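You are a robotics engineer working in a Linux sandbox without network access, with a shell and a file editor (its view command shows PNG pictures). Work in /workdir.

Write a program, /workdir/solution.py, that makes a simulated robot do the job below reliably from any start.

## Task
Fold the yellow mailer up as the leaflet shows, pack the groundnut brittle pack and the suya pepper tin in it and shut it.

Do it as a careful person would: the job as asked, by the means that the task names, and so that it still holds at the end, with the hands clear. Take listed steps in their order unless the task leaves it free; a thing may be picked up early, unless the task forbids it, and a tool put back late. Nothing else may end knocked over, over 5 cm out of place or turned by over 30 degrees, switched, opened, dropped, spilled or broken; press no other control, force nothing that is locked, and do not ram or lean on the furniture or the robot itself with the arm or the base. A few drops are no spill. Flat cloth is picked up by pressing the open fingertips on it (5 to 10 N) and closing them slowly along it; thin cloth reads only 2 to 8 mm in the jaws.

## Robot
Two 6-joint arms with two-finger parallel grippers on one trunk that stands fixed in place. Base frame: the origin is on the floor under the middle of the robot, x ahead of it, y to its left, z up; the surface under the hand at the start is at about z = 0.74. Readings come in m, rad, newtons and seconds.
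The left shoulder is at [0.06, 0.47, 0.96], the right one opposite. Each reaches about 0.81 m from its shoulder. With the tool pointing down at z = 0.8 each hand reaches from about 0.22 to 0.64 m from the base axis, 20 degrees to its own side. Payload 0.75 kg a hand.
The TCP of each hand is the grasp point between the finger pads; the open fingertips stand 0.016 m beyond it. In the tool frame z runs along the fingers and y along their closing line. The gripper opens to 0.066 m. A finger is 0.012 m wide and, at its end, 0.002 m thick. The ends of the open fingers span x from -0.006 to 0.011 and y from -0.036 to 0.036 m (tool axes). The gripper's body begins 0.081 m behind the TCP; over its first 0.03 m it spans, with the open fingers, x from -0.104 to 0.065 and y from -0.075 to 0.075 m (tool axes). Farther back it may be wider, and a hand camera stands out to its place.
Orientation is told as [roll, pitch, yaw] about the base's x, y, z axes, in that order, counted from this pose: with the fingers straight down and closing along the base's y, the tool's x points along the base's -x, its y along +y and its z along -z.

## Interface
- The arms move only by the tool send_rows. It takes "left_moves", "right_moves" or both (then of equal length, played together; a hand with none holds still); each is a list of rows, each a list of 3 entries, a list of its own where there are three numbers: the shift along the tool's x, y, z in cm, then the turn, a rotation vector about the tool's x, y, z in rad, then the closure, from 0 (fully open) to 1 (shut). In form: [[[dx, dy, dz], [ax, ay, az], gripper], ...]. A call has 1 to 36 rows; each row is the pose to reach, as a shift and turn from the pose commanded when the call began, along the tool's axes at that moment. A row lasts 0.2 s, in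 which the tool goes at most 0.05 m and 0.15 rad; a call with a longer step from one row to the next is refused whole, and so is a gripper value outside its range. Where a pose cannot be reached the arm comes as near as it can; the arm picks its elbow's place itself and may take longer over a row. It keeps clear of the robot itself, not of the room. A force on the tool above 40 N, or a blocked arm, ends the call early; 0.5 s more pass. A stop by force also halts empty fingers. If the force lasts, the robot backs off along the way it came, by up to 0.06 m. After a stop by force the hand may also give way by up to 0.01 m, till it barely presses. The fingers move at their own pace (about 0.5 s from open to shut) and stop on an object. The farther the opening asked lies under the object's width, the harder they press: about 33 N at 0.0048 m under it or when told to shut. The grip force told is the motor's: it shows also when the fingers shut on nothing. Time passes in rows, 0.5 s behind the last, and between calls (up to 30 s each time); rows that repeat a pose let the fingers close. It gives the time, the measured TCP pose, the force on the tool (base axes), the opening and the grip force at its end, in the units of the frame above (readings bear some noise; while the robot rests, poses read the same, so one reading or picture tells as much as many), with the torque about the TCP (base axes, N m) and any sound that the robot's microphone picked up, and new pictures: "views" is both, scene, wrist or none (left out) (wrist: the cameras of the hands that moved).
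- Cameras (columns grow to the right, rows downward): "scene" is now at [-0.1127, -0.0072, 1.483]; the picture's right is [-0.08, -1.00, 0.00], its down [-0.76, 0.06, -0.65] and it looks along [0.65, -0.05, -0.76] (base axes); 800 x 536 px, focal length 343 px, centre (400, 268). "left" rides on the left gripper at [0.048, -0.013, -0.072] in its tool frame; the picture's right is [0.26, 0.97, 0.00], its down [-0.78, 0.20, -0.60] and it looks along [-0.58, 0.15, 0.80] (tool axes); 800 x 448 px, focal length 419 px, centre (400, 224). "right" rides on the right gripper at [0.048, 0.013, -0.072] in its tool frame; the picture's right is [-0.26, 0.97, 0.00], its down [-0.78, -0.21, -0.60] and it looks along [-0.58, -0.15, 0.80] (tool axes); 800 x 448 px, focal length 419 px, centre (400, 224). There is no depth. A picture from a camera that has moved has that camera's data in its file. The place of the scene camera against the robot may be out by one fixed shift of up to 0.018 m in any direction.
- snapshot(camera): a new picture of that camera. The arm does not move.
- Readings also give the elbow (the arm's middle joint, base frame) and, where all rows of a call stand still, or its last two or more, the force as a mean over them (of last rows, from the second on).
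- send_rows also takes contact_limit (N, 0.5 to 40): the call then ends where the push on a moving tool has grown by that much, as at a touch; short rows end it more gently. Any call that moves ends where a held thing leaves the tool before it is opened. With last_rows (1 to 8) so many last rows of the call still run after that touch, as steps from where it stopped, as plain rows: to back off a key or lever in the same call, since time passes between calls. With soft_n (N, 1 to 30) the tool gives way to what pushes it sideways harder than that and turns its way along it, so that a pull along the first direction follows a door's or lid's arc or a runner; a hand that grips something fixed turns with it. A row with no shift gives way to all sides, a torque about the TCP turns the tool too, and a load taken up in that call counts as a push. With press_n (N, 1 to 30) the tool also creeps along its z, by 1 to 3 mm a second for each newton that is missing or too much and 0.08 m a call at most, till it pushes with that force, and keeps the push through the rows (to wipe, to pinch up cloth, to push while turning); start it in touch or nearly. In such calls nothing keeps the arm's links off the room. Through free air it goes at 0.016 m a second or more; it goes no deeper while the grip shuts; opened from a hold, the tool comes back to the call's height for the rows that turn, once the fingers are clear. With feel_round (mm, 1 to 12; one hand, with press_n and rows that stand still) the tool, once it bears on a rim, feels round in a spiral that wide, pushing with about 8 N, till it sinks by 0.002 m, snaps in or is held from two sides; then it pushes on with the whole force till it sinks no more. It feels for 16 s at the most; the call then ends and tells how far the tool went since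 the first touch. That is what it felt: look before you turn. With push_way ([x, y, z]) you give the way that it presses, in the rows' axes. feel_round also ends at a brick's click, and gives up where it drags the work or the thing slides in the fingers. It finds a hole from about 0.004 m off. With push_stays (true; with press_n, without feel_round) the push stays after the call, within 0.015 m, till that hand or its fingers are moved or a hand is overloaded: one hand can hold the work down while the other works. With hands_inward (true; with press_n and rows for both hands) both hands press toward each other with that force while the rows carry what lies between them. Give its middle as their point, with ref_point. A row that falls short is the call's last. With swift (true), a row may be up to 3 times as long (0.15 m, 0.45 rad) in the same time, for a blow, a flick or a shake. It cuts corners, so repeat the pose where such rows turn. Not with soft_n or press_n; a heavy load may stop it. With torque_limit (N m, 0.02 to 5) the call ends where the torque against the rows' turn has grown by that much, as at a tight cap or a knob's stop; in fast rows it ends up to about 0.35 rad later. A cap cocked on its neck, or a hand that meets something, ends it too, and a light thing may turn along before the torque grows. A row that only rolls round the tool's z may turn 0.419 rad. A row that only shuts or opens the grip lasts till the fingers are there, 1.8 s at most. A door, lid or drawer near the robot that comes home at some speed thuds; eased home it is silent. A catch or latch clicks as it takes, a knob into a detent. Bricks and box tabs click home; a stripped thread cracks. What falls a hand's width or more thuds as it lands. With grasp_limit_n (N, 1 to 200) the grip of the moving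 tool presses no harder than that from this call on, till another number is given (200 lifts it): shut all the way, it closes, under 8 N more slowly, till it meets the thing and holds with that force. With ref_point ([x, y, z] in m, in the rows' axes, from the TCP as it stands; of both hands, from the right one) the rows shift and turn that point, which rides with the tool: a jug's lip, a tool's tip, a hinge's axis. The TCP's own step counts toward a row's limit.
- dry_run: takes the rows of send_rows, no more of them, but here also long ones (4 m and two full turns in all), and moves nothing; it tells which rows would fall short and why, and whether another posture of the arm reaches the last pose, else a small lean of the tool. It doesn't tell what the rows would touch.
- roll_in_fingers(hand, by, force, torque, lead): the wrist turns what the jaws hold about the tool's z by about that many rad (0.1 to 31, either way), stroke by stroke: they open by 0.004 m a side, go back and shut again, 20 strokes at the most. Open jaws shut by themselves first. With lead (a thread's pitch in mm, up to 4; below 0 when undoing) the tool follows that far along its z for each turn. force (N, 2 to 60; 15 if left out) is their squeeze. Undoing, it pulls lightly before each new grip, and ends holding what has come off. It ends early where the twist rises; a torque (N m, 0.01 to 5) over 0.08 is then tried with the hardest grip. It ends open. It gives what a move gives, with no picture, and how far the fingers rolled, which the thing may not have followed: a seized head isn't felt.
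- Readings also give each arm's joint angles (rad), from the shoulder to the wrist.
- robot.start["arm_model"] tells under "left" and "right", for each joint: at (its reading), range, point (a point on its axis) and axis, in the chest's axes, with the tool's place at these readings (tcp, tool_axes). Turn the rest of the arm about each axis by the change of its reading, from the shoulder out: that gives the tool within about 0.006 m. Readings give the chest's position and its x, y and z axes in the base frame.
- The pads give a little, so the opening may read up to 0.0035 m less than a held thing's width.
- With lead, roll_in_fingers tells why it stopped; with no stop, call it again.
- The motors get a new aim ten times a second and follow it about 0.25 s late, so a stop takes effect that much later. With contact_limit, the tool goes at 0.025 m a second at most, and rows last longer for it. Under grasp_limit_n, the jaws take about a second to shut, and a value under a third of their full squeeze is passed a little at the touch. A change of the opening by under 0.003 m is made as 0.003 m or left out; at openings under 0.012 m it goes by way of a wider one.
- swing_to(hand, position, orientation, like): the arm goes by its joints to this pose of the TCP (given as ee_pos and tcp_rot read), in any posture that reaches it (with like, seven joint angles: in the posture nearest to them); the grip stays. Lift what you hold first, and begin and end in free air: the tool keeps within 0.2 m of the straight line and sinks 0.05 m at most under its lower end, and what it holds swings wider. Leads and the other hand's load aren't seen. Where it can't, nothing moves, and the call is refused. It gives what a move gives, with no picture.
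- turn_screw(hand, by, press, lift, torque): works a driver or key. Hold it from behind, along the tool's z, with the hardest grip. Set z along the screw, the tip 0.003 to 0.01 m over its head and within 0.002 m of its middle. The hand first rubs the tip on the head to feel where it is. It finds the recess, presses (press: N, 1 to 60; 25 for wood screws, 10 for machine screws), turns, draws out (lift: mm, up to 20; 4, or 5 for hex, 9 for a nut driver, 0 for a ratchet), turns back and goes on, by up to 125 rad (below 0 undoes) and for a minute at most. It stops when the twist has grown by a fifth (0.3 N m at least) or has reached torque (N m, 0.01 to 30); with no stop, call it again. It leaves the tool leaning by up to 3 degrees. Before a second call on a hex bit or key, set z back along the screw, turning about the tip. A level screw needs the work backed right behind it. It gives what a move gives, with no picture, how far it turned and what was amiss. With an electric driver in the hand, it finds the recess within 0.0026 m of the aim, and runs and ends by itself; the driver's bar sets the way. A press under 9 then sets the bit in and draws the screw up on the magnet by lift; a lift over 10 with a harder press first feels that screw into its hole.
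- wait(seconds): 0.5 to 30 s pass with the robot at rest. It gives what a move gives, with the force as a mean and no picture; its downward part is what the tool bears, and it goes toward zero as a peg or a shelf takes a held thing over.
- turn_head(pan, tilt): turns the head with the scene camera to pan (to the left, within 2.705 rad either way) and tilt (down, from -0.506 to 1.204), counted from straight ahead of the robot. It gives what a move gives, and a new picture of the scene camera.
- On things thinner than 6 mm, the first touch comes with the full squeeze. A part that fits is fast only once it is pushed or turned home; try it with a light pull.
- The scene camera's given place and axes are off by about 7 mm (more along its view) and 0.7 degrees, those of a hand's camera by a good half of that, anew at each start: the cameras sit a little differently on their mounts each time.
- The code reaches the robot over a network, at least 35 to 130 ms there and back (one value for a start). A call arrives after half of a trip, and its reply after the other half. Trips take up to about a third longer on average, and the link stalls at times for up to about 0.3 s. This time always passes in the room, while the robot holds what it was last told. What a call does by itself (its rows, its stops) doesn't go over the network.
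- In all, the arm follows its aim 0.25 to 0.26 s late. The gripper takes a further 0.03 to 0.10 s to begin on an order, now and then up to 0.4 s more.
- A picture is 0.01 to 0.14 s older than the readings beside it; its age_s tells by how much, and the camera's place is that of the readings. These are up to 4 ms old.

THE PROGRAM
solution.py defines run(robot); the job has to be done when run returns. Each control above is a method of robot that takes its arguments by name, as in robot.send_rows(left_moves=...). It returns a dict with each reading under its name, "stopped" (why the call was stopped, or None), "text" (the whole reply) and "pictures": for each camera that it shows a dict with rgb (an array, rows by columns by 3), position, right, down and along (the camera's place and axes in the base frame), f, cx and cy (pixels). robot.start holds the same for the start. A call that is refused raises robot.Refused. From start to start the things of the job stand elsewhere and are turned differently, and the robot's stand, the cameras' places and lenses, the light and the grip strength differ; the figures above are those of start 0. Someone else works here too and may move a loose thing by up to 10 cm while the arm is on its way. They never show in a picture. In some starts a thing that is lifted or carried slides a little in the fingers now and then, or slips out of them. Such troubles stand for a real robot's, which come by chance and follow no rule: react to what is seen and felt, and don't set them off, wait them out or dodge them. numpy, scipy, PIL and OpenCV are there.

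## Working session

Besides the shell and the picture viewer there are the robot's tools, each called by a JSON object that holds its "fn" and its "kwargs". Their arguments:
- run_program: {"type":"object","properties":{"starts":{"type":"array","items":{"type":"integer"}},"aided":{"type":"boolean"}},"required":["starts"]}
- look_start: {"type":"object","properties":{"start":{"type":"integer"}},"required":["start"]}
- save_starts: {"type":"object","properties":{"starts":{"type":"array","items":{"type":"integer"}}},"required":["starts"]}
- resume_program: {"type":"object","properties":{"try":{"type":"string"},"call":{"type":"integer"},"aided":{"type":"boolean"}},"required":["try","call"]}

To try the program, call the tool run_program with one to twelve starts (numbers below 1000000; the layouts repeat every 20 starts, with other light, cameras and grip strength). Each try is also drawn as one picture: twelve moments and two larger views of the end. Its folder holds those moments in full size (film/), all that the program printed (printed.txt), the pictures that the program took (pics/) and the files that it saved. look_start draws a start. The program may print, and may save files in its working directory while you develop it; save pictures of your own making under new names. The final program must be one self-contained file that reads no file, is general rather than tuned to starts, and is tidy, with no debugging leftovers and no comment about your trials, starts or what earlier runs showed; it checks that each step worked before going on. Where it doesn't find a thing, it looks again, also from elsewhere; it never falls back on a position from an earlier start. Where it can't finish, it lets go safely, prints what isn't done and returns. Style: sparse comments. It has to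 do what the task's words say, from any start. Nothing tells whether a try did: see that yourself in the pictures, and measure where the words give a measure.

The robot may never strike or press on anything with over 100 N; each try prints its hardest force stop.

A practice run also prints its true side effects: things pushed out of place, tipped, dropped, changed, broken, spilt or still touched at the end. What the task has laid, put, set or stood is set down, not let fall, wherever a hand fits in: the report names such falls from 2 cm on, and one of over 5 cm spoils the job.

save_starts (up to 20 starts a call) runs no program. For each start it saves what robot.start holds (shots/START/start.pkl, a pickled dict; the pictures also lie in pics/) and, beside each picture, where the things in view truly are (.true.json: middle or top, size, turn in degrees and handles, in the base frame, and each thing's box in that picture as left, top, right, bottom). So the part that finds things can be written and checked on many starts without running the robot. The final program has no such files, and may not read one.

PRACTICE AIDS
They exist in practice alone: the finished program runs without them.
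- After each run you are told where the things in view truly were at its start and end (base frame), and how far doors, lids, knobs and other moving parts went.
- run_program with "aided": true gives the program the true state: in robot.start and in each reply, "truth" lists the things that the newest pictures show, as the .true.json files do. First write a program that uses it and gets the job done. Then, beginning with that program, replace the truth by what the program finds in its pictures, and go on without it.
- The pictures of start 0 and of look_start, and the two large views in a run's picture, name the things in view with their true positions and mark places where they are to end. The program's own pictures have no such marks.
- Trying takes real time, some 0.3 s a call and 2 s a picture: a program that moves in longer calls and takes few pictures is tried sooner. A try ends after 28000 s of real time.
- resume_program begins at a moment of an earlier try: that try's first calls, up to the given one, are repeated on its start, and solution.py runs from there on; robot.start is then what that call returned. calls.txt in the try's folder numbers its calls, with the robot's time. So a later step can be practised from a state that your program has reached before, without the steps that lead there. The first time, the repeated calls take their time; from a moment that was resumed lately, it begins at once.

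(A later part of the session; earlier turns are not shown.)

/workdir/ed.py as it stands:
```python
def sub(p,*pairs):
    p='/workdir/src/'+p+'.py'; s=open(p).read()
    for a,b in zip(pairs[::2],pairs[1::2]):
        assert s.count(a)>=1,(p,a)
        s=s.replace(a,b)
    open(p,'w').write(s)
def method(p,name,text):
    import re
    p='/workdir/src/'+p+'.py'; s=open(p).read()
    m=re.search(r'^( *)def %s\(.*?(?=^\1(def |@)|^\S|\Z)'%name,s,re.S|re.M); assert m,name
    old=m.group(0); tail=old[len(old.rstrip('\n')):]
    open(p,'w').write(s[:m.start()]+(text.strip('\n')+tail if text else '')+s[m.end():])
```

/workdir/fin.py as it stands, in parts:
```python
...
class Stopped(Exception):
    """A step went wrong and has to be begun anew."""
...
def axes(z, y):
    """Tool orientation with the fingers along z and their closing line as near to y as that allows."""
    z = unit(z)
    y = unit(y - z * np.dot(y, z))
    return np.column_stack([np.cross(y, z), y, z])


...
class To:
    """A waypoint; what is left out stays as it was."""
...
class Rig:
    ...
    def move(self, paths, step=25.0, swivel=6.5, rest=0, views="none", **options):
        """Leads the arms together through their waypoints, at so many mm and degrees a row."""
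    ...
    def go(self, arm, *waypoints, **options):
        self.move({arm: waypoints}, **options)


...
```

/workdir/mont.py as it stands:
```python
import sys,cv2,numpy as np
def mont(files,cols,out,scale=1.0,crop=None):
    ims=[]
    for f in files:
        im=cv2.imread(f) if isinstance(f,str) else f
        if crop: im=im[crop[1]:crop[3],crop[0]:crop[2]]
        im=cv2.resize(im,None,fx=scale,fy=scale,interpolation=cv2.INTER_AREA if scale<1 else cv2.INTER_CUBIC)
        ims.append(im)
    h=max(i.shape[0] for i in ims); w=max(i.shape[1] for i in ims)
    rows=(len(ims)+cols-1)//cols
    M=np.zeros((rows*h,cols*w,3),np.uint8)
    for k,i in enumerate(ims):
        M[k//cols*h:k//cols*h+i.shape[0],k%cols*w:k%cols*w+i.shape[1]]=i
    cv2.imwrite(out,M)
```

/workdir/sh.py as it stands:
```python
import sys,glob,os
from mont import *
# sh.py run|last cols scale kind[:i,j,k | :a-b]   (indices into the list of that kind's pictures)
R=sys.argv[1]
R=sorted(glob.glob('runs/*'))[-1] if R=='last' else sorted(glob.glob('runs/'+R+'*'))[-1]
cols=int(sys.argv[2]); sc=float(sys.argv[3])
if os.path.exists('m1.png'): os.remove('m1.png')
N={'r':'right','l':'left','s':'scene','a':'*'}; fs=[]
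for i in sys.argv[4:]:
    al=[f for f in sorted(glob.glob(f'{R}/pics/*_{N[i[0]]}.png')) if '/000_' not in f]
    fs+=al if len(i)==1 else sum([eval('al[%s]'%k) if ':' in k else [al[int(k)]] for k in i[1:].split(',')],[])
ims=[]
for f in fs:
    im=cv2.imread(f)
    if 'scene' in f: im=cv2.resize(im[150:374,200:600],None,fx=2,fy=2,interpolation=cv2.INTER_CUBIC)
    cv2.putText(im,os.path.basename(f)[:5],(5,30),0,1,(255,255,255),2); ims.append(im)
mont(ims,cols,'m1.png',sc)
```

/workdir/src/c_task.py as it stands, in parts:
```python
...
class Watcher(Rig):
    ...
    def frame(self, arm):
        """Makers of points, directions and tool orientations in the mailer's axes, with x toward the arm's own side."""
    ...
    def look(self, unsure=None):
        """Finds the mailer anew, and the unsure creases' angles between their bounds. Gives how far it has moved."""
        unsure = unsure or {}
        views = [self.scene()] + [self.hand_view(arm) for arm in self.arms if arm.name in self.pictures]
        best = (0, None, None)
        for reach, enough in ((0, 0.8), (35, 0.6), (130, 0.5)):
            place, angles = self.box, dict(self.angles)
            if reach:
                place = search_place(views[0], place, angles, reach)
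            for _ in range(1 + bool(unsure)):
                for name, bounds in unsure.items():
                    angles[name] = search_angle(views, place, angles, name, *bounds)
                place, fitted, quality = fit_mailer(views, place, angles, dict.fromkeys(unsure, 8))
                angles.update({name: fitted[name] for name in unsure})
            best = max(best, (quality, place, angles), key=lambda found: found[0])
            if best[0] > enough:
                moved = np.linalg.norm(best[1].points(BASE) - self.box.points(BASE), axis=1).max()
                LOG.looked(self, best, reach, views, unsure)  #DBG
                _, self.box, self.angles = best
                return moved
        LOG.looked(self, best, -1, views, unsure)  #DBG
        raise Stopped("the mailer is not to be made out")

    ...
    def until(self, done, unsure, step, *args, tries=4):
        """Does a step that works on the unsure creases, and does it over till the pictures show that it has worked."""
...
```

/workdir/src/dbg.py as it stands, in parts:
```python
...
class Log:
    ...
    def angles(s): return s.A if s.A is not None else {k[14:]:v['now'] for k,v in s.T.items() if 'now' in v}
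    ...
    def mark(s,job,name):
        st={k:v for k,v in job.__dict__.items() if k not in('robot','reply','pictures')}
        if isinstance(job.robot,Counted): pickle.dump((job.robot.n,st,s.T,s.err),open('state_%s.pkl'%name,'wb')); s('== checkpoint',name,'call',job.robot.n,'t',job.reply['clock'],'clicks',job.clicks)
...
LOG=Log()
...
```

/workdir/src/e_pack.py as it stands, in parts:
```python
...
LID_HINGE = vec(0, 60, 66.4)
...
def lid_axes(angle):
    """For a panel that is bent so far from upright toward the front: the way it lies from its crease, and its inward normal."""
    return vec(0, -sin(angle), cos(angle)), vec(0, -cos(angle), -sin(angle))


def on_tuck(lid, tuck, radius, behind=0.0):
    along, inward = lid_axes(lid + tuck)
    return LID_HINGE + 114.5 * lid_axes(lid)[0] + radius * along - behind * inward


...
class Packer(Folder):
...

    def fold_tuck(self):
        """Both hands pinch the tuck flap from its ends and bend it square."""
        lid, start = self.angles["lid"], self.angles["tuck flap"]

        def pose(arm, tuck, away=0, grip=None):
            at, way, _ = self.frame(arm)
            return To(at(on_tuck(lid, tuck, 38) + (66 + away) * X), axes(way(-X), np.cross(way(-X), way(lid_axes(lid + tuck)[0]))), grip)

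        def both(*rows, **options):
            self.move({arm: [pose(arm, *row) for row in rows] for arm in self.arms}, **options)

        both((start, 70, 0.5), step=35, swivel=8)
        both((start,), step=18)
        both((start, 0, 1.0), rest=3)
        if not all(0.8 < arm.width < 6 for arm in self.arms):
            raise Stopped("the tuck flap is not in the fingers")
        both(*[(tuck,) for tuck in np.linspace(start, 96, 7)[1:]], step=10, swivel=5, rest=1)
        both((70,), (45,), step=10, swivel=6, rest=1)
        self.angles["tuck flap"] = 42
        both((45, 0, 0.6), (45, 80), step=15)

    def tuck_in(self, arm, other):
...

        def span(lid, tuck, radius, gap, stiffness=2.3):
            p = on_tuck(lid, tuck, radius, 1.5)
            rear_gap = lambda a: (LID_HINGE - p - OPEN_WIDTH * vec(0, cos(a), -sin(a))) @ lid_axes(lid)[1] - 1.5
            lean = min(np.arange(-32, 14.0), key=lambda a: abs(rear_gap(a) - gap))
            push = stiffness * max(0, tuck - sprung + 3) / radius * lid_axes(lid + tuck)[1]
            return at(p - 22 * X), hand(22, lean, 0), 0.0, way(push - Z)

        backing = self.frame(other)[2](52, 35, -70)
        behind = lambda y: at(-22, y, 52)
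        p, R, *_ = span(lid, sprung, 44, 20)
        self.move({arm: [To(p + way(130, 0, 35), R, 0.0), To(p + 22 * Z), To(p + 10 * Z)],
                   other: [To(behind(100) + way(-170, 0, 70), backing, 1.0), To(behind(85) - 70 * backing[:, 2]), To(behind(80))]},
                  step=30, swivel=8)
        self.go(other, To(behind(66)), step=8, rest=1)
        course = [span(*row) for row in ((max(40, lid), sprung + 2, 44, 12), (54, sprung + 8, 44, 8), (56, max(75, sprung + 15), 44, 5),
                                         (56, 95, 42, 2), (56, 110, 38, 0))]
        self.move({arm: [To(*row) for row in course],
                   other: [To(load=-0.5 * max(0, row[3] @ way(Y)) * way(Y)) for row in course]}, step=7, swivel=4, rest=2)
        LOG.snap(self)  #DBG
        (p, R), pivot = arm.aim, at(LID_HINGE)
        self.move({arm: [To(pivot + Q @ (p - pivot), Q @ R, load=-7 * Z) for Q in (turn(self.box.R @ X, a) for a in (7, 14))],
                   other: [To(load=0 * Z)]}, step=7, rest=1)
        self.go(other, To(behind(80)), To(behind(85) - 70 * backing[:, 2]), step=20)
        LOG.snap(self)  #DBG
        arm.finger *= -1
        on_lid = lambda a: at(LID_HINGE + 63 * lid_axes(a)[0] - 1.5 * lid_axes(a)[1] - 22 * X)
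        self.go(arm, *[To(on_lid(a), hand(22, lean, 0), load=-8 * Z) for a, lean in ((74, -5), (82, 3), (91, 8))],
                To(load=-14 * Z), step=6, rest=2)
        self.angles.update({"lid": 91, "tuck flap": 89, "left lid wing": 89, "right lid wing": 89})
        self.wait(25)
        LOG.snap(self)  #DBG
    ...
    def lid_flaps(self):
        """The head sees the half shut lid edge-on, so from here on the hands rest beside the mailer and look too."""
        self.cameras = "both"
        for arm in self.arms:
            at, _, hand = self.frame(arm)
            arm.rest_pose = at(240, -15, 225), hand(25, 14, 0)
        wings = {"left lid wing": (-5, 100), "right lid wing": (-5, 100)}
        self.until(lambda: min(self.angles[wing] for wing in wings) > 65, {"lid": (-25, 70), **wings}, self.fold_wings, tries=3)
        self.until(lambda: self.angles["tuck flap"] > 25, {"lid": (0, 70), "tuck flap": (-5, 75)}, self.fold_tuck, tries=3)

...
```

```bash
cd /workdir; grep -l "tuck=" runs/0[234]*/log.txt | tr '\n' ' '; for r in $(grep -l "tuck=9\|tuck=8" runs/0[234]*/log.txt | head -2); do echo; echo $r; cut -c1-220 $r | head -40; done
```

```text
runs/036_start12/log.txt runs/039_start12/log.txt runs/040_start12/log.txt runs/048_start12/log.txt runs/049_start12/log.txt 
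runs/048_start12/log.txt
171 k0 |L p(-248 153 42) e(1 1 2) F(1 2 3) w66/0   # M(370 -13 741)y-87 t0 F=89 B=89 lid=-14 tuck=-1 lfe=90 rfe=90 lbe=90 rbe=90 lo=90 lt=82 li=97 ro=90 rt=83 ri=96 lw=1 rw=-1 
172 k1 |L p(-249 153 7) e(-1 1 1) F(1 1 2) w66/0   
173 k2 |L p(-249 153 7) e(-0 1 1) F(3 3 4) w51/10   
174 k3 |L p(-30 -18 108) e(-1 -1 -2) F(-8 -4 -2) w51/9   
175 k4 |L p(-28 3 17) e(1 -1 0) F(-8 -5 2) w51/9   
176 k5 |L p(-26 6 9) e(3 2 0) F(-0 0 1) w51/10   
177 k6 |L p(-27 6 9) e(2 2 0) F(-8 -3 1) w63/0   
178 k7 |L p(-29 -18 117) e(0 0 2) F(0 0 -4) w63/0   
179 move |L p(-344 -26 191) e(0 0 1) F(3 6 -1) w66/0   
180 k0 |R p(267 99 39) e(1 1 -1) F(-0 1 2) w66/0   
181 k1 |R p(268 97 5) e(2 -1 -1) F(-0 2 3) w66/0   
182 k2 |R p(268 97 4) e(2 -1 -2) F(-0 -0 5) w43/5   
183 k3 |R p(33 -19 109) e(-1 -2 -1) F(7 -5 0) w43/5   
184 k4 |R p(34 3 16) e(-0 -1 -1) F(6 -4 2) w43/5   
185 k5 |R p(34 4 8) e(0 -0 -1) F(3 -3 3) w43/5   
186 k6 |R p(33 4 8) e(-1 0 -1) F(6 -5 2) w54/0   
187 k7 |R p(32 -20 117) e(-2 -2 2) F(-0 0 -5) w54/0   
188 move |R p(315 -60 190) e(0 0 0) F(-2 4 -2) w66/0   
189 snap 
== checkpoint packed call 189 t 521.8
190 w0 |L p(-134 91 197) e(-0 -1 -0) F(-7 -10 -3) w36/0 |R p(134 91 197) e(1 -2 0) F(6 -10 -3) w36/0   
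191 w1 |L p(-120 79 142) e(1 0 1) F(1 2 2) w36/0 |R p(122 77 142) e(1 -1 2) F(-2 5 1) w36/0   
192 w2 |L p(-119 78 139) e(1 -1 -1) F(4 6 5) w2/33 |R p(122 77 140) e(1 -1 0) F(-4 8 4) w2/33   # lid=-13 rw=0 
193 w3 |L p(-118 56 142) e(-1 -1 -2) F(9 9 -2) w2/33 |R p(116 56 145) e(-1 -1 0) F(-6 9 1) w2/33   # M(369 -12 742)y-86 t0 lid=-10 lw=29 rw=29 
194 w3 |L p(-103 39 145) e(-0 1 -0) F(-7 -5 1) w2/33 |R p(101 36 147) e(-1 -2 2) F(6 -7 -3) w2/33   # M(372 -12 742)y-87 t0 lid=-7 lw=61 rw=61 
195 w3 |L p(-87 25 140) e(-1 -1 -2) F(-7 -6 -2) w2/33 |R p(83 24 142) e(-3 -2 0) F(6 -6 3) w2/33 hands=3  # M(372 -12 741)y-86 t0 lid=-1 lw=90 rw=91 
196 w4 |L p(-86 2 124) e(-0 0 -3) F(11 4 -2) w2/33 |R p(84 1 125) e(-2 -1 -1) F(-9 4 -1) w2/33 hands=3  # M(373 -12 741)y-86 t0 lid=18 
197 w4 |L p(-86 -12 101) e(-1 3 -2) F(3 -0 2) w2/34 |R p(85 -14 102) e(-1 1 -1) F(-3 1 4) w2/33 hands=3  # M(374 -12 741)y-86 t0 lid=38 
198 w4 |L p(-87 -18 80) e(-0 4 -1) F(-3 0 2) w2/33 |R p(87 -21 80) e(0 1 -1) F(-2 1 4) w2/33 hands=6  # M(375 -12 742)y-86 t0 lid=54 rw=89 
199 w5 |L p(-89 -21 81) e(-1 1 0) F(7 1 -6) w17/0 |R p(89 -23 78) e(1 -1 -2) F(-5 1 -6) w17/0 hands=7  # M(374 -12 741)y-86 t0 F=90 lid=25 lw=82 rw=83 
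200 w6 |L p(-118 -62 147) e(0 1 -0) F(7 1 -4) w17/0 |R p(119 -64 148) e(1 -0 0) F(-5 1 -4) w17/0   
201 move |L p(-343 -25 191) e(1 1 1) F(-3 -5 -2) w66/0 |R p(313 -59 192) e(-2 1 2) F(2 -4 -2) w66/0   
202 snap 
== checkpoint wings call 202 t 547.1
203 t0 |L p(-137 -5 203) e(-1 -1 -1) F(1 2 3) w35/0 |R p(137 -4 203) e(1 -0 -2) F(0 2 2) w35/0   
204 t1 |L p(-67 -5 203) e(-1 -1 -2) F(-4 -3 3) w35/0 |R p(65 -2 205) e(-1 2 -0) F(3 -5 3) w35/0   # B=91 
205 t2 |L p(-66 -2 203) e(-0 2 -2) F(-3 -0 -1) w2/33 |R p(64 -2 205) e(-2 2 -0) F(3 -3 1) w2/33   # M(377 -13 742)y-85 t0 lid=24 
206 t3 |L p(-66 -21 188) e(0 0 -2) F(2 1 4) w2/33 |R p(66 -21 188) e(-0 -0 -1) F(-0 1 1) w2/33   # M(385 -11 743)y-86 t2 lid=27 tuck=28 lw=85 rw=84 
207 t3 |L p(-66 -25 166) e(-0 1 -1) F(-5 -4 3) w2/33 |R p(66 -26 167) e(-0 -0 -0) F(2 -5 4) w2/33   # M(390 -11 744)y-86 t3 lid=28 tuck=61 lw=86 rw=85 
208 t3 |L p(-67 -19 150) e(-1 2 -1) F(-1 -3 1) w2/33 |R p(65 -20 150) e(-1 0 -0) F(2 -6 5) w2/33   # M(395 -10 745)y-86 t4 lid=29 tuck=86 

runs/049_start12/log.txt
213 d0 |R p(-33 -33 206) e(-1 -2 9) F(-8 8 2) w64/0 |L p(-31 80 53) e(1 0 1) F(-6 -8 4) w0/25   # M(377 -11 741)y-86 t0 F=90 B=91 lid=27 tuck=42 lfe=90 rfe=90 lbe=90 rbe=90 lo=90 lt=82 li=97 ro=90 rt=83 ri=96 lw=84 rw=84
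214 d1 |L p(-32 67 51) e(-0 1 -1) F(7 11 -5) w0/26   
want 40 43.6
215 d2 |R p(-31 -56 162) e(1 1 1) F(-10 9 1) w64/0 |L p(-32 68 52) e(0 2 0) F(7 10 -6) w0/26   # M(376 -11 741)y-86 t0 lid=34 tuck=55 lw=87 rw=87 
want 54 49.6
216 d2 |R p(-33 -75 126) e(-1 1 1) F(-8 7 -0) w64/0 |L p(-32 66 52) e(0 0 0) F(7 10 -5) w0/26   # lid=48 tuck=63 lw=88 rw=88 
want 56 75
217 d2 |R p(-33 -71 103) e(-1 -2 0) F(-8 3 1) w64/1 |L p(-32 66 53) e(0 0 1) F(8 10 -5) w0/26   # lid=52 tuck=82 
want 56 95
218 d2 |R p(-34 -59 94) e(-2 -2 1) F(7 -7 3) w64/1 |L p(-32 67 53) e(-0 1 1) F(4 7 -5) w0/26   # M(377 -10 741)y-86 t0 lid=53 tuck=99 
want 56 113
219 d2 |R p(-34 -44 91) e(-2 0 2) F(6 -9 3) w64/2 |L p(-32 67 53) e(-0 1 1) F(1 3 -3) w0/26   # tuck=117 
want 63 112
220 d2 |R p(-34 -43 88) e(-2 4 5) F(0 -3 7) w64/2 |L p(-32 67 54) e(0 1 2) F(4 9 -3) w0/26 r:cam/lid=6 r:cam/tuck=6  # lid=54 tuck=120 
want 70 106
221 d2 |R p(-33 -42 86) e(-1 9 8) F(-2 -2 9) w64/2 |L p(-32 67 54) e(0 1 2) F(1 5 -2) w0/26 r:cam/lid=3 r:cam/tuck=3  # tuck=121 
== checkpoint entered call 221 t 587.0
222 d3 |R p(-33 -46 88) e(-1 14 12) F(3 -0 13) w66/6 |L p(-31 67 54) e(1 1 2) F(5 8 -4) w0/26 r:cam/lid=2 r:cam/tuck=0  # lid=61 tuck=119 
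223 d4 |R p(-33 -73 150) e(-1 2 0) F(0 0 -4) w64/0 |L p(-82 115 94) e(1 3 3) F(4 7 -3) w0/26   # M(365 -11 741)y-87 t0 lid=43 tuck=68 
224 move |L p(-343 -26 191) e(-0 1 1) F(3 6 0) w66/0 |R p(314 -73 192) e(-2 -0 2) F(-2 5 -2) w64/0   
226 snap 
```

```bash
cd /workdir; cut -c1-220 runs/048_start12/log.txt | sed -n '41,48p'; grep -n -B22 -A8 "'t3'" runs/048_start12/solution.py | cut -c1-240; ls runs/062_start0/pics | grep png | tr '\n' ' '; python3 sh.py 062 2 0.8 l0 r0
```

```text
209 t4 |L p(-66 -25 181) e(-0 -2 -3) F(4 3 0) w2/33 |R p(65 -26 181) e(-1 -2 -3) F(-4 4 -0) w2/33   # M(377 -11 742)y-86 t0 lid=27 tuck=42 lw=84 rw=84 
210 t5 |L p(-146 -23 182) e(-0 1 -1) F(3 4 -6) w27/0 |R p(145 -24 181) e(-1 -0 -2) F(-2 5 -6) w27/0   # M(377 -11 741)y-86 t0 
211 move |L p(-343 -23 192) e(1 1 2) F(3 7 1) w64/0 |R p(314 -69 192) e(-1 0 2) F(-2 6 0) w64/0   
212 snap 
== checkpoint tuck call 212 t 571.8
213 d0 |R p(-33 -33 209) e(-1 -2 12) F(-4 5 3) w64/0 |L p(-31 79 53) e(1 -1 1) F(-6 -9 4) w0/26   
214 d1 |L p(-31 67 53) e(1 1 1) F(8 11 -5) w0/26   
want 40 43.6
1008-    G(j,'k0',arm,To(p+110*Z,R0,0.,0*Z),To(p+40*Z),step=35,views='wrist')
1009-    G(j,'k1',arm,To(p+z*Z),step=12,rest=1)
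1010-    G(j,'k2',arm,To(grip=1.),step=50,rest=6,grasp_limit_n=limit,views='wrist')
1011-    G(j,'k3',arm,To(p+30*Z),To(p+110*Z),To(j.box.at(x-arm.side*110,-12,115),R1),To(j.box.at(x,-17,110)),step=25,views='both')
1012-    G(j,'k4',arm,To(j.box.at(x,4,z+3+8)),step=15)
1013-    G(j,'k5',arm,To(j.box.at(x,4,z+3)),To(load=-2*Z),step=4,rest=1,views='wrist')
1014-    G(j,'k6',arm,To(grip=max(0,1-(width+9)/66),load=0*Z),step=12,rest=4)
1015-    G(j,'k7',arm,To(j.box.at(x,-18,115)),step=25,views='both',grasp_limit_n=200)
1016-    rest(j,arm)
1017-def tuck_at(l,t,r,off=0.):
1018-    u,n=lid_axes(l); u2,n2=lid_axes(l+t); return LH+114.5*u+r*u2-off*n2
1019-def tuck_fold(j,top=96,r=38,x=66,psi=1):
1020-    l=now('lid')
1021-    def at(arm,t,away=0,grip=None):
1022-        s=-arm.side; u,n=lid_axes(l+t); z=-s*X
1023-        return To(j.box.at(*(tuck_at(l,t,r)+s*(x+away)*X)),j.box.R@axes(z,np.cross(z,psi*u)),grip,0*Z)
1024-    both=lambda *rows:{a:[at(a,*r) for r in rows] for a in j.arms}
1025-    for a in j.arms: a.finger=0
1026-    G2(j,'t0',both((0,70,0.5)),step=30)
1027-    G2(j,'t1',both((0,0)),step=15,views='both')
1028-    G2(j,'t2',both((0,0,1.)),rest=3)
1029-    for t in (35,70,top):
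1030:        assume(tuck=t); G2(j,'t3',both((t-15,),(t,)),step=10,swivel=5,rest=1,views='scene')
1031-    assume(tuck=45)
1032-    G2(j,'t4',both((70,),(45,)),step=10,swivel=6,rest=1,views='scene')
1033-    G2(j,'t5',both((45,0,0.6),(45,80)),step=15,views='scene')
1034-
1035-def shut(j,x=-32,k=6.):
1036-    L,R=j.arms; L.finger=0; l0,t0=(25,45) if MOCK else (now('lid'),now('tuck flap'))
1037-    S=hand(j,L,52,35,-70); P=lambda y,z=52:j.box.at(x,y,z)
1038-    R.finger=-np.sign(j.way(0,1,0)@hand(j,R,22,0,0)[:,1])
331_scene.png 339_left.png 339_right.png 339_scene.png 346_left.png 346_right.png 346_scene.png 354_left.png 354_right.png 354_scene.png 362_left.png 362_right.png 362_scene.png 371_left.png 371_right.png 371_scene.png 380_left.png 380_right.png 380_scene.png 
```

View /workdir/m1.png

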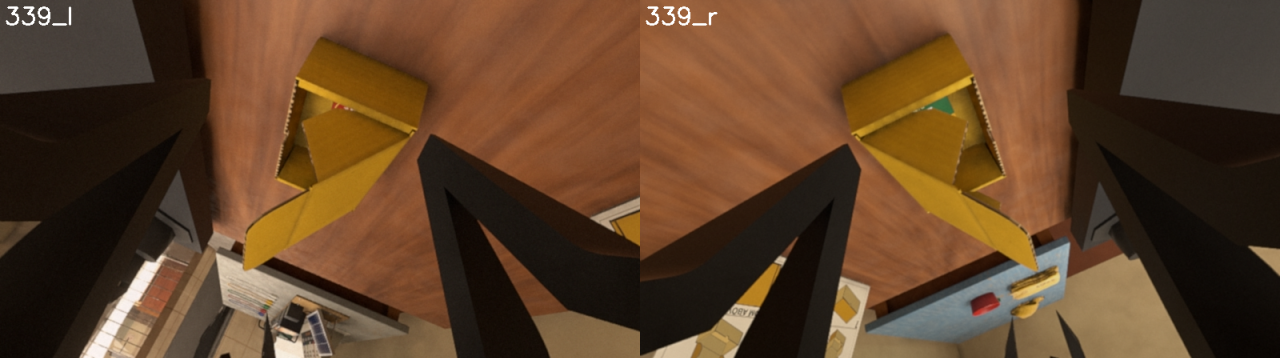

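```bash
cd /workdir; cat > e1.py <<'EOF'
from ed import *
method('e_pack','fold_tuck','''
    def back_up(self, arm, spot):
        """The way in to a spot behind the mailer, for the shut fingertips to stand against it there."""
        _, way, hand = self.frame(arm)
        R = hand(52, 35, -70)
        return [To(spot + way(190, 34, 70), R, 1.0, 0 * Z), To(spot + way(0, 19, 0) - 70 * R[:, 2]), To(spot + way(0, 14, 0))]

    def fold_tuck(self, arm, other):
        """One hand pinches the tuck flap at its end and bends it square, while the other stands against the lid's foot."""
        at, way, _ = self.frame(arm)
        lid, start = self.angles["lid"], self.angles["tuck flap"]
        along, inward = lid_axes(lid)

        def pinch(tuck, away=0, grip=None):
            return To(at(on_tuck(lid, tuck, 38) + (64 + away) * X), axes(way(-X), np.cross(way(-X), way(lid_axes(lid + tuck)[0]))), grip)

        foot = at(LID_HINGE + 15 * X + 12 * along - 5.5 * inward)
        way_in = self.back_up(other, foot)
        self.move({arm: [pinch(start, 110, 0.45), pinch(start, 70), pinch(start, 35)], other: way_in}, step=30, swivel=8)
        self.move({arm: [pinch(start)], other: [To(foot)]}, step=10)
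        self.go(arm, To(grip=1.0), rest=3)
        if not 0.8 < arm.width < 6:
            raise Stopped("the tuck flap is not in the fingers")
        for course, share in ((np.linspace(start, 96, 7)[1:], 1), ((70, 45), 0)):
            self.move({arm: [pinch(tuck) for tuck in course], other: [To(load=share * tuck / 45 * way(inward)) for tuck in course]},
                      step=10, swivel=5, rest=2)
        self.angles["tuck flap"] = 42
        self.move({arm: [pinch(45, 0, 0.6), pinch(45, 45), pinch(45, 110)], other: way_in[::-1]}, step=20)
''')
sub('e_pack','self.fold_tuck, tries=3)','self.fold_tuck, self.right, self.left,\n                   tries=3)',
'''        backing = self.frame(other)[2](52, 35, -70)
        behind = lambda y: at(-22, y, 52)
''','''        way_in = self.back_up(other, at(-22, 66, 52))
''','''        self.move({arm: [To(p + way(130, 0, 35), R, 0.0), To(p + 22 * Z), To(p + 10 * Z)],
                   other: [To(behind(100) + way(-170, 0, 70), backing, 1.0), To(behind(85) - 70 * backing[:, 2]), To(behind(80))]},
                  step=30, swivel=8)
        self.go(other, To(behind(66)), step=8, rest=1)''','''        self.move({arm: [To(p + way(130, 0, 35), R, 0.0), To(p + 22 * Z), To(p + 10 * Z)], other: way_in}, step=30, swivel=8)
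        self.go(other, To(at(-22, 66, 52)), step=8, rest=1)''',
'''self.go(other, To(behind(80)), To(behind(85) - 70 * backing[:, 2]), step=20)''','''self.go(other, *way_in[::-1], step=20)''',
'''        self.until(lambda: self.angles["tuck flap"] > 25''','''        LOG.mark(self, "tuck")  #DBG
        self.until(lambda: self.angles["tuck flap"] > 25''')
sub('c_task','((0, 0.8), (35, 0.6), (130, 0.5))','((0, 0.78), (35, 0.75), (130, 0.5))')
EOF
python3 e1.py;  CLEAR=1 python3 mock.py 0 354 0 -90 | cut -c1-200 | sed -n '/fold_wings:28/,$p'; grep -ho "look[0-9] r[0-9-]* q[0-9.]*" runs/05[2-5]*/log.txt runs/061*/log.txt | awk '{print substr($3,1,4),$2}' | sort | uniq -c; python3 mk.py 8 9 061
```

```text
   fold_wings:28 hands=10
rest:3 SING left 0.25
   fold_tuck:13 r:fing/tuck=0
   fold_tuck:17 r:fing/tuck=0 r:fing/rw=1
   fold_tuck:17 r:fing/rw=1
   tuck_in:19 r:rail/tuck=0 r:cam/tuck=0 r:fing/tuck=0 r:fing/lid=0
   tuck_in:23 r:fing/lid=0 r:rail/lid=1 r:fing/tuck=0 r:rail/tuck=0 r:cam/tuck=0 r:wrist/tuck=0
   tuck_in:29 r:fing/lid=0 r:rail/lid=0 r:fing/tuck=0 r:rail/tuck=0 r:cam/tuck=4 r:wrist/tuck=1
      1 q0.6 r35
      2 q0.7 r35
     24 q0.8 r0
     99 q0.9 r0
      4 q0.9 r35
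runs/061_start0 ['== checkpoint 8 call 276 t 728.8 clicks 4\n']
1774 lines
```

{"fn": "resume_program", "kwargs": {"try": "061_start0", "call": 276, "aided": true}}

```text
start 0: the program ran to its end; ended at 844 s after 28 calls; force stops 0; side effects: none; picture: runs/063_start0/film.png
truly, at the start (base frame, m): yellow mailer middle [0.38, -0.142, 0.741], turned -28.0 degrees; groundnut brittle pack middle [0.423, -0.402, 0.749], turned 6.0 degrees; yellow mailer inside top [0.382, -0.139, 0.743], turned -28.0 degrees; suya pepper tin middle [0.564, 0.239, 0.749], turned -50.0 degrees; yellow mailer front wall middle [0.338, -0.223, 0.741], turned to 0.0 degrees (shut 90.0, open 0.0); yellow mailer right front ear middle [0.445, -0.279, 0.741], turned to -0.0 degrees (shut 90.0, open 0.0); yellow mailer left front ear middle [0.231, -0.165, 0.741], turned to -0.0 degrees (shut 90.0, open 0.0); yellow mailer left back ear middle [0.316, -0.006, 0.741], turned to 0.0 degrees (shut 90.0, open 0.0); yellow mailer right outer wall middle [0.496, -0.204, 0.741], turned to -0.0 degrees (shut 90.0, open 0.0); yellow mailer left lid wing middle [0.368, 0.07, 0.741], turned to 0.0 degrees (shut 90.0, open 0.0); yellow mailer left outer wall middle [0.265, -0.081, 0.741], turned to -0.0 degrees (shut 90.0, open 0.0); yellow mailer left wall top middle [0.233, -0.064, 0.741], turned to 0.0 degrees (shut 90.0, open 0.0); yellow mailer left inner wall middle [0.202, -0.048, 0.741], turned to 0.0 degrees (shut 90.0, open 0.0); yellow mailer right wall top middle [0.528, -0.221, 0.741], turned to 0.0 degrees (shut 90.0, open 0.0); yellow mailer back wall middle [0.423, -0.061, 0.741], turned to -0.0 degrees (shut 90.0, open 0.0); yellow mailer right inner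 wall middle [0.559, -0.237, 0.741], turned to 0.0 degrees (shut 90.0, open 0.0)
truly, at the end (base frame, m): yellow mailer right wall top middle [0.379, -0.102, 0.807], turned to 86.0 degrees (shut 90.0, open 0.0); yellow mailer left wall top middle [0.372, 0.088, 0.807], turned to 80.5 degrees (shut 90.0, open 0.0); yellow mailer right outer wall middle [0.379, -0.106, 0.774], turned to 89.6 degrees (shut 90.0, open 0.0); yellow mailer right lid wing middle [0.38, -0.095, 0.78], turned to 89.1 degrees (shut 90.0, open 0.0); yellow mailer right inner wall middle [0.379, -0.099, 0.775], turned to 93.4 degrees (shut 90.0, open 0.0); yellow mailer left outer wall middle [0.372, 0.091, 0.774], turned to 89.6 degrees (shut 90.0, open 0.0); yellow mailer left lid wing middle [0.373, 0.08, 0.78], turned to 89.1 degrees (shut 90.0, open 0.0); yellow mailer left inner wall middle [0.372, 0.084, 0.776], turned to 98.7 degrees (shut 90.0, open 0.0); yellow mailer lid middle [0.376, -0.007, 0.804], turned to 91.5 degrees (shut 90.0, open 0.0); yellow mailer front wall middle [0.316, -0.009, 0.774], turned to 89.4 degrees (shut 90.0, open 0.0); yellow mailer tuck flap middle [0.319, -0.009, 0.773], turned to 88.1 degrees (shut 90.0, open 0.0); yellow mailer back wall middle [0.434, -0.005, 0.774], turned to 90.8 degrees (shut 90.0, open 0.0)
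truly, parts that move: yellow mailer front wall turns from 90 (shut) to 0 (open) degrees: 0 at the start, 0 to 89.5 on the way, 89.4 at the end; yellow mailer right front ear turns from 90 (shut) to 0 (open) degrees: -0 at the start, -0 to 89.5 on the way, 89.5 at the end; yellow mailer left front ear turns from 90 (shut) to 0 (open) degrees: -0 at the start, -0 to 89.5 on the way, 89.5 at the end; yellow mailer left back ear turns from 90 (shut) to 0 (open) degrees: 0 at the start, 0 to 0 on the way, 0 at the end; yellow mailer right outer wall turns from 90 (shut) to 0 (open) degrees: -0 at the start, -0 to 89.6 on the way, 89.6 at the end; yellow mailer left lid wing turns from 90 (shut) to 0 (open) degrees: 0 at the start, -0.1 to 90.8 on the way, 89.1 at the end; yellow mailer left outer wall turns from 90 (shut) to 0 (open) degrees: -0 at the start, -0 to 89.6 on the way, 89.6 at the end; yellow mailer left wall top turns from 90 (shut) to 0 (open) degrees: 0 at the start, 0 to 80.5 on the way, 80.5 at the end
The mailer is folded, packed and shut.
```

```bash
cd /workdir; ./lg 063 190 | sed -n '10,60p'
```

```text
  look3 r0 q0.85 (376 -3 -89) d(-2.7 1.5 -0.6) lid=33/36 lw=90/87 rw=85/87
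== checkpoint tuck call 285 t 765.5 clicks 4
286 fold_tuck:11 |R p(99 -23 193) e(-0 1 -1) F(3 -5 3) w37 |L p(15 70 81) e(-0 -2 1) F(-7 -11 2) w0   
287 fold_tuck:12 |R p(64 -24 192) e(0 -0 -2) F(3 -4 3) w37 |L p(13 59 80) e(-2 1 1) F(9 14 -5) w0   
288 fold_tuck:13 |R p(64 -23 193) e(-0 1 -1) F(4 -4 2) w2   # M(372 -7 742)y-90 t0 lid=32 tuck=0 lw=86 rw=86 
289 fold_tuck:17 |R p(63 -36 135) e(-1 -4 -3) F(3 -5 3) w2 |L p(16 56 83) e(1 -2 4) F(-1 -1 -1) w0   # M(378 -6 742)y-89 t0 lid=38 tuck=89 lw=87 rw=87 
290 fold_tuck:17 |R p(64 -41 166) e(-0 -1 -4) F(-3 4 -0) w2 |L p(18 57 85) e(3 -1 5) F(8 10 -2) w0   # M(375 -7 742)y-89 t0 lid=35 tuck=42 
291 fold_tuck:20 |R p(174 -41 169) e(0 -1 -1) F(-1 5 -5) w27 |L p(-175 93 151) e(-0 1 1) F(3 11 -3) w0   # M(375 -7 741)y-89 t0 
292 rest:3   
  look3 r0 q0.92 (379 -5 -89) d(-0.1 2.1 -0.4) lid=32/35 tuck=43/42
== checkpoint 9 call 292 t 791.5 clicks 4
293 tuck_in:15 |R p(-23 -44 187) e(-1 -1 0) F(-2 2 3) w66 |L p(-20 77 51) e(2 -3 -1) F(-7 -10 3) w0   # F=90 
294 tuck_in:16 |L p(-23 66 54) e(-1 0 2) F(8 12 -6) w0   
295 tuck_in:19 |R p(-25 -47 97) e(-3 -1 3) F(8 -10 5) w66 |L p(-23 69 54) e(-1 3 2) F(4 9 -3) w0   # M(382 -4 741)y-90 t0 lid=55 tuck=106 lw=88 rw=88 
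snap 
297 tuck_in:23 |R p(-22 -51 69) e(0 -2 1) F(-8 5 4) w66 |L p(-23 68 56) e(-1 2 4) F(-2 -4 -1) w0   # M(382 -6 741)y-90 t0 B=91 lid=68 tuck=108 lw=89 rw=89 
298 tuck_in:25 |L p(-212 105 124) e(0 5 2) F(3 11 -3) w0   # M(382 -6 741)y-89 t0 lid=69 tuck=106 
snap 
300 tuck_in:29 |R p(-19 2 67) e(3 5 -0) F(6 -2 17) w65   # M(375 -8 741)y-88 t0 F=89 lid=91 tuck=88 
snap # lid=92 
303 tuck_in:34 |R p(-22 0 137) e(-0 3 1) F(-0 0 -5) w66   # M(375 -7 741)y-88 t0 
304 rest:3   
  look3 r0 q0.90 (377 -5 -88) d(0.6 0.2 -0.0) lid=89/92 tuck=86/88
== checkpoint 10 call 304 t 843.8 clicks 4
```

```bash
cd /workdir; python3 sh.py 063 3 0.6 s-1 l-1 r-1; SNAP=0 python3 mk.py 0 9
```

```text
1774 lines
```

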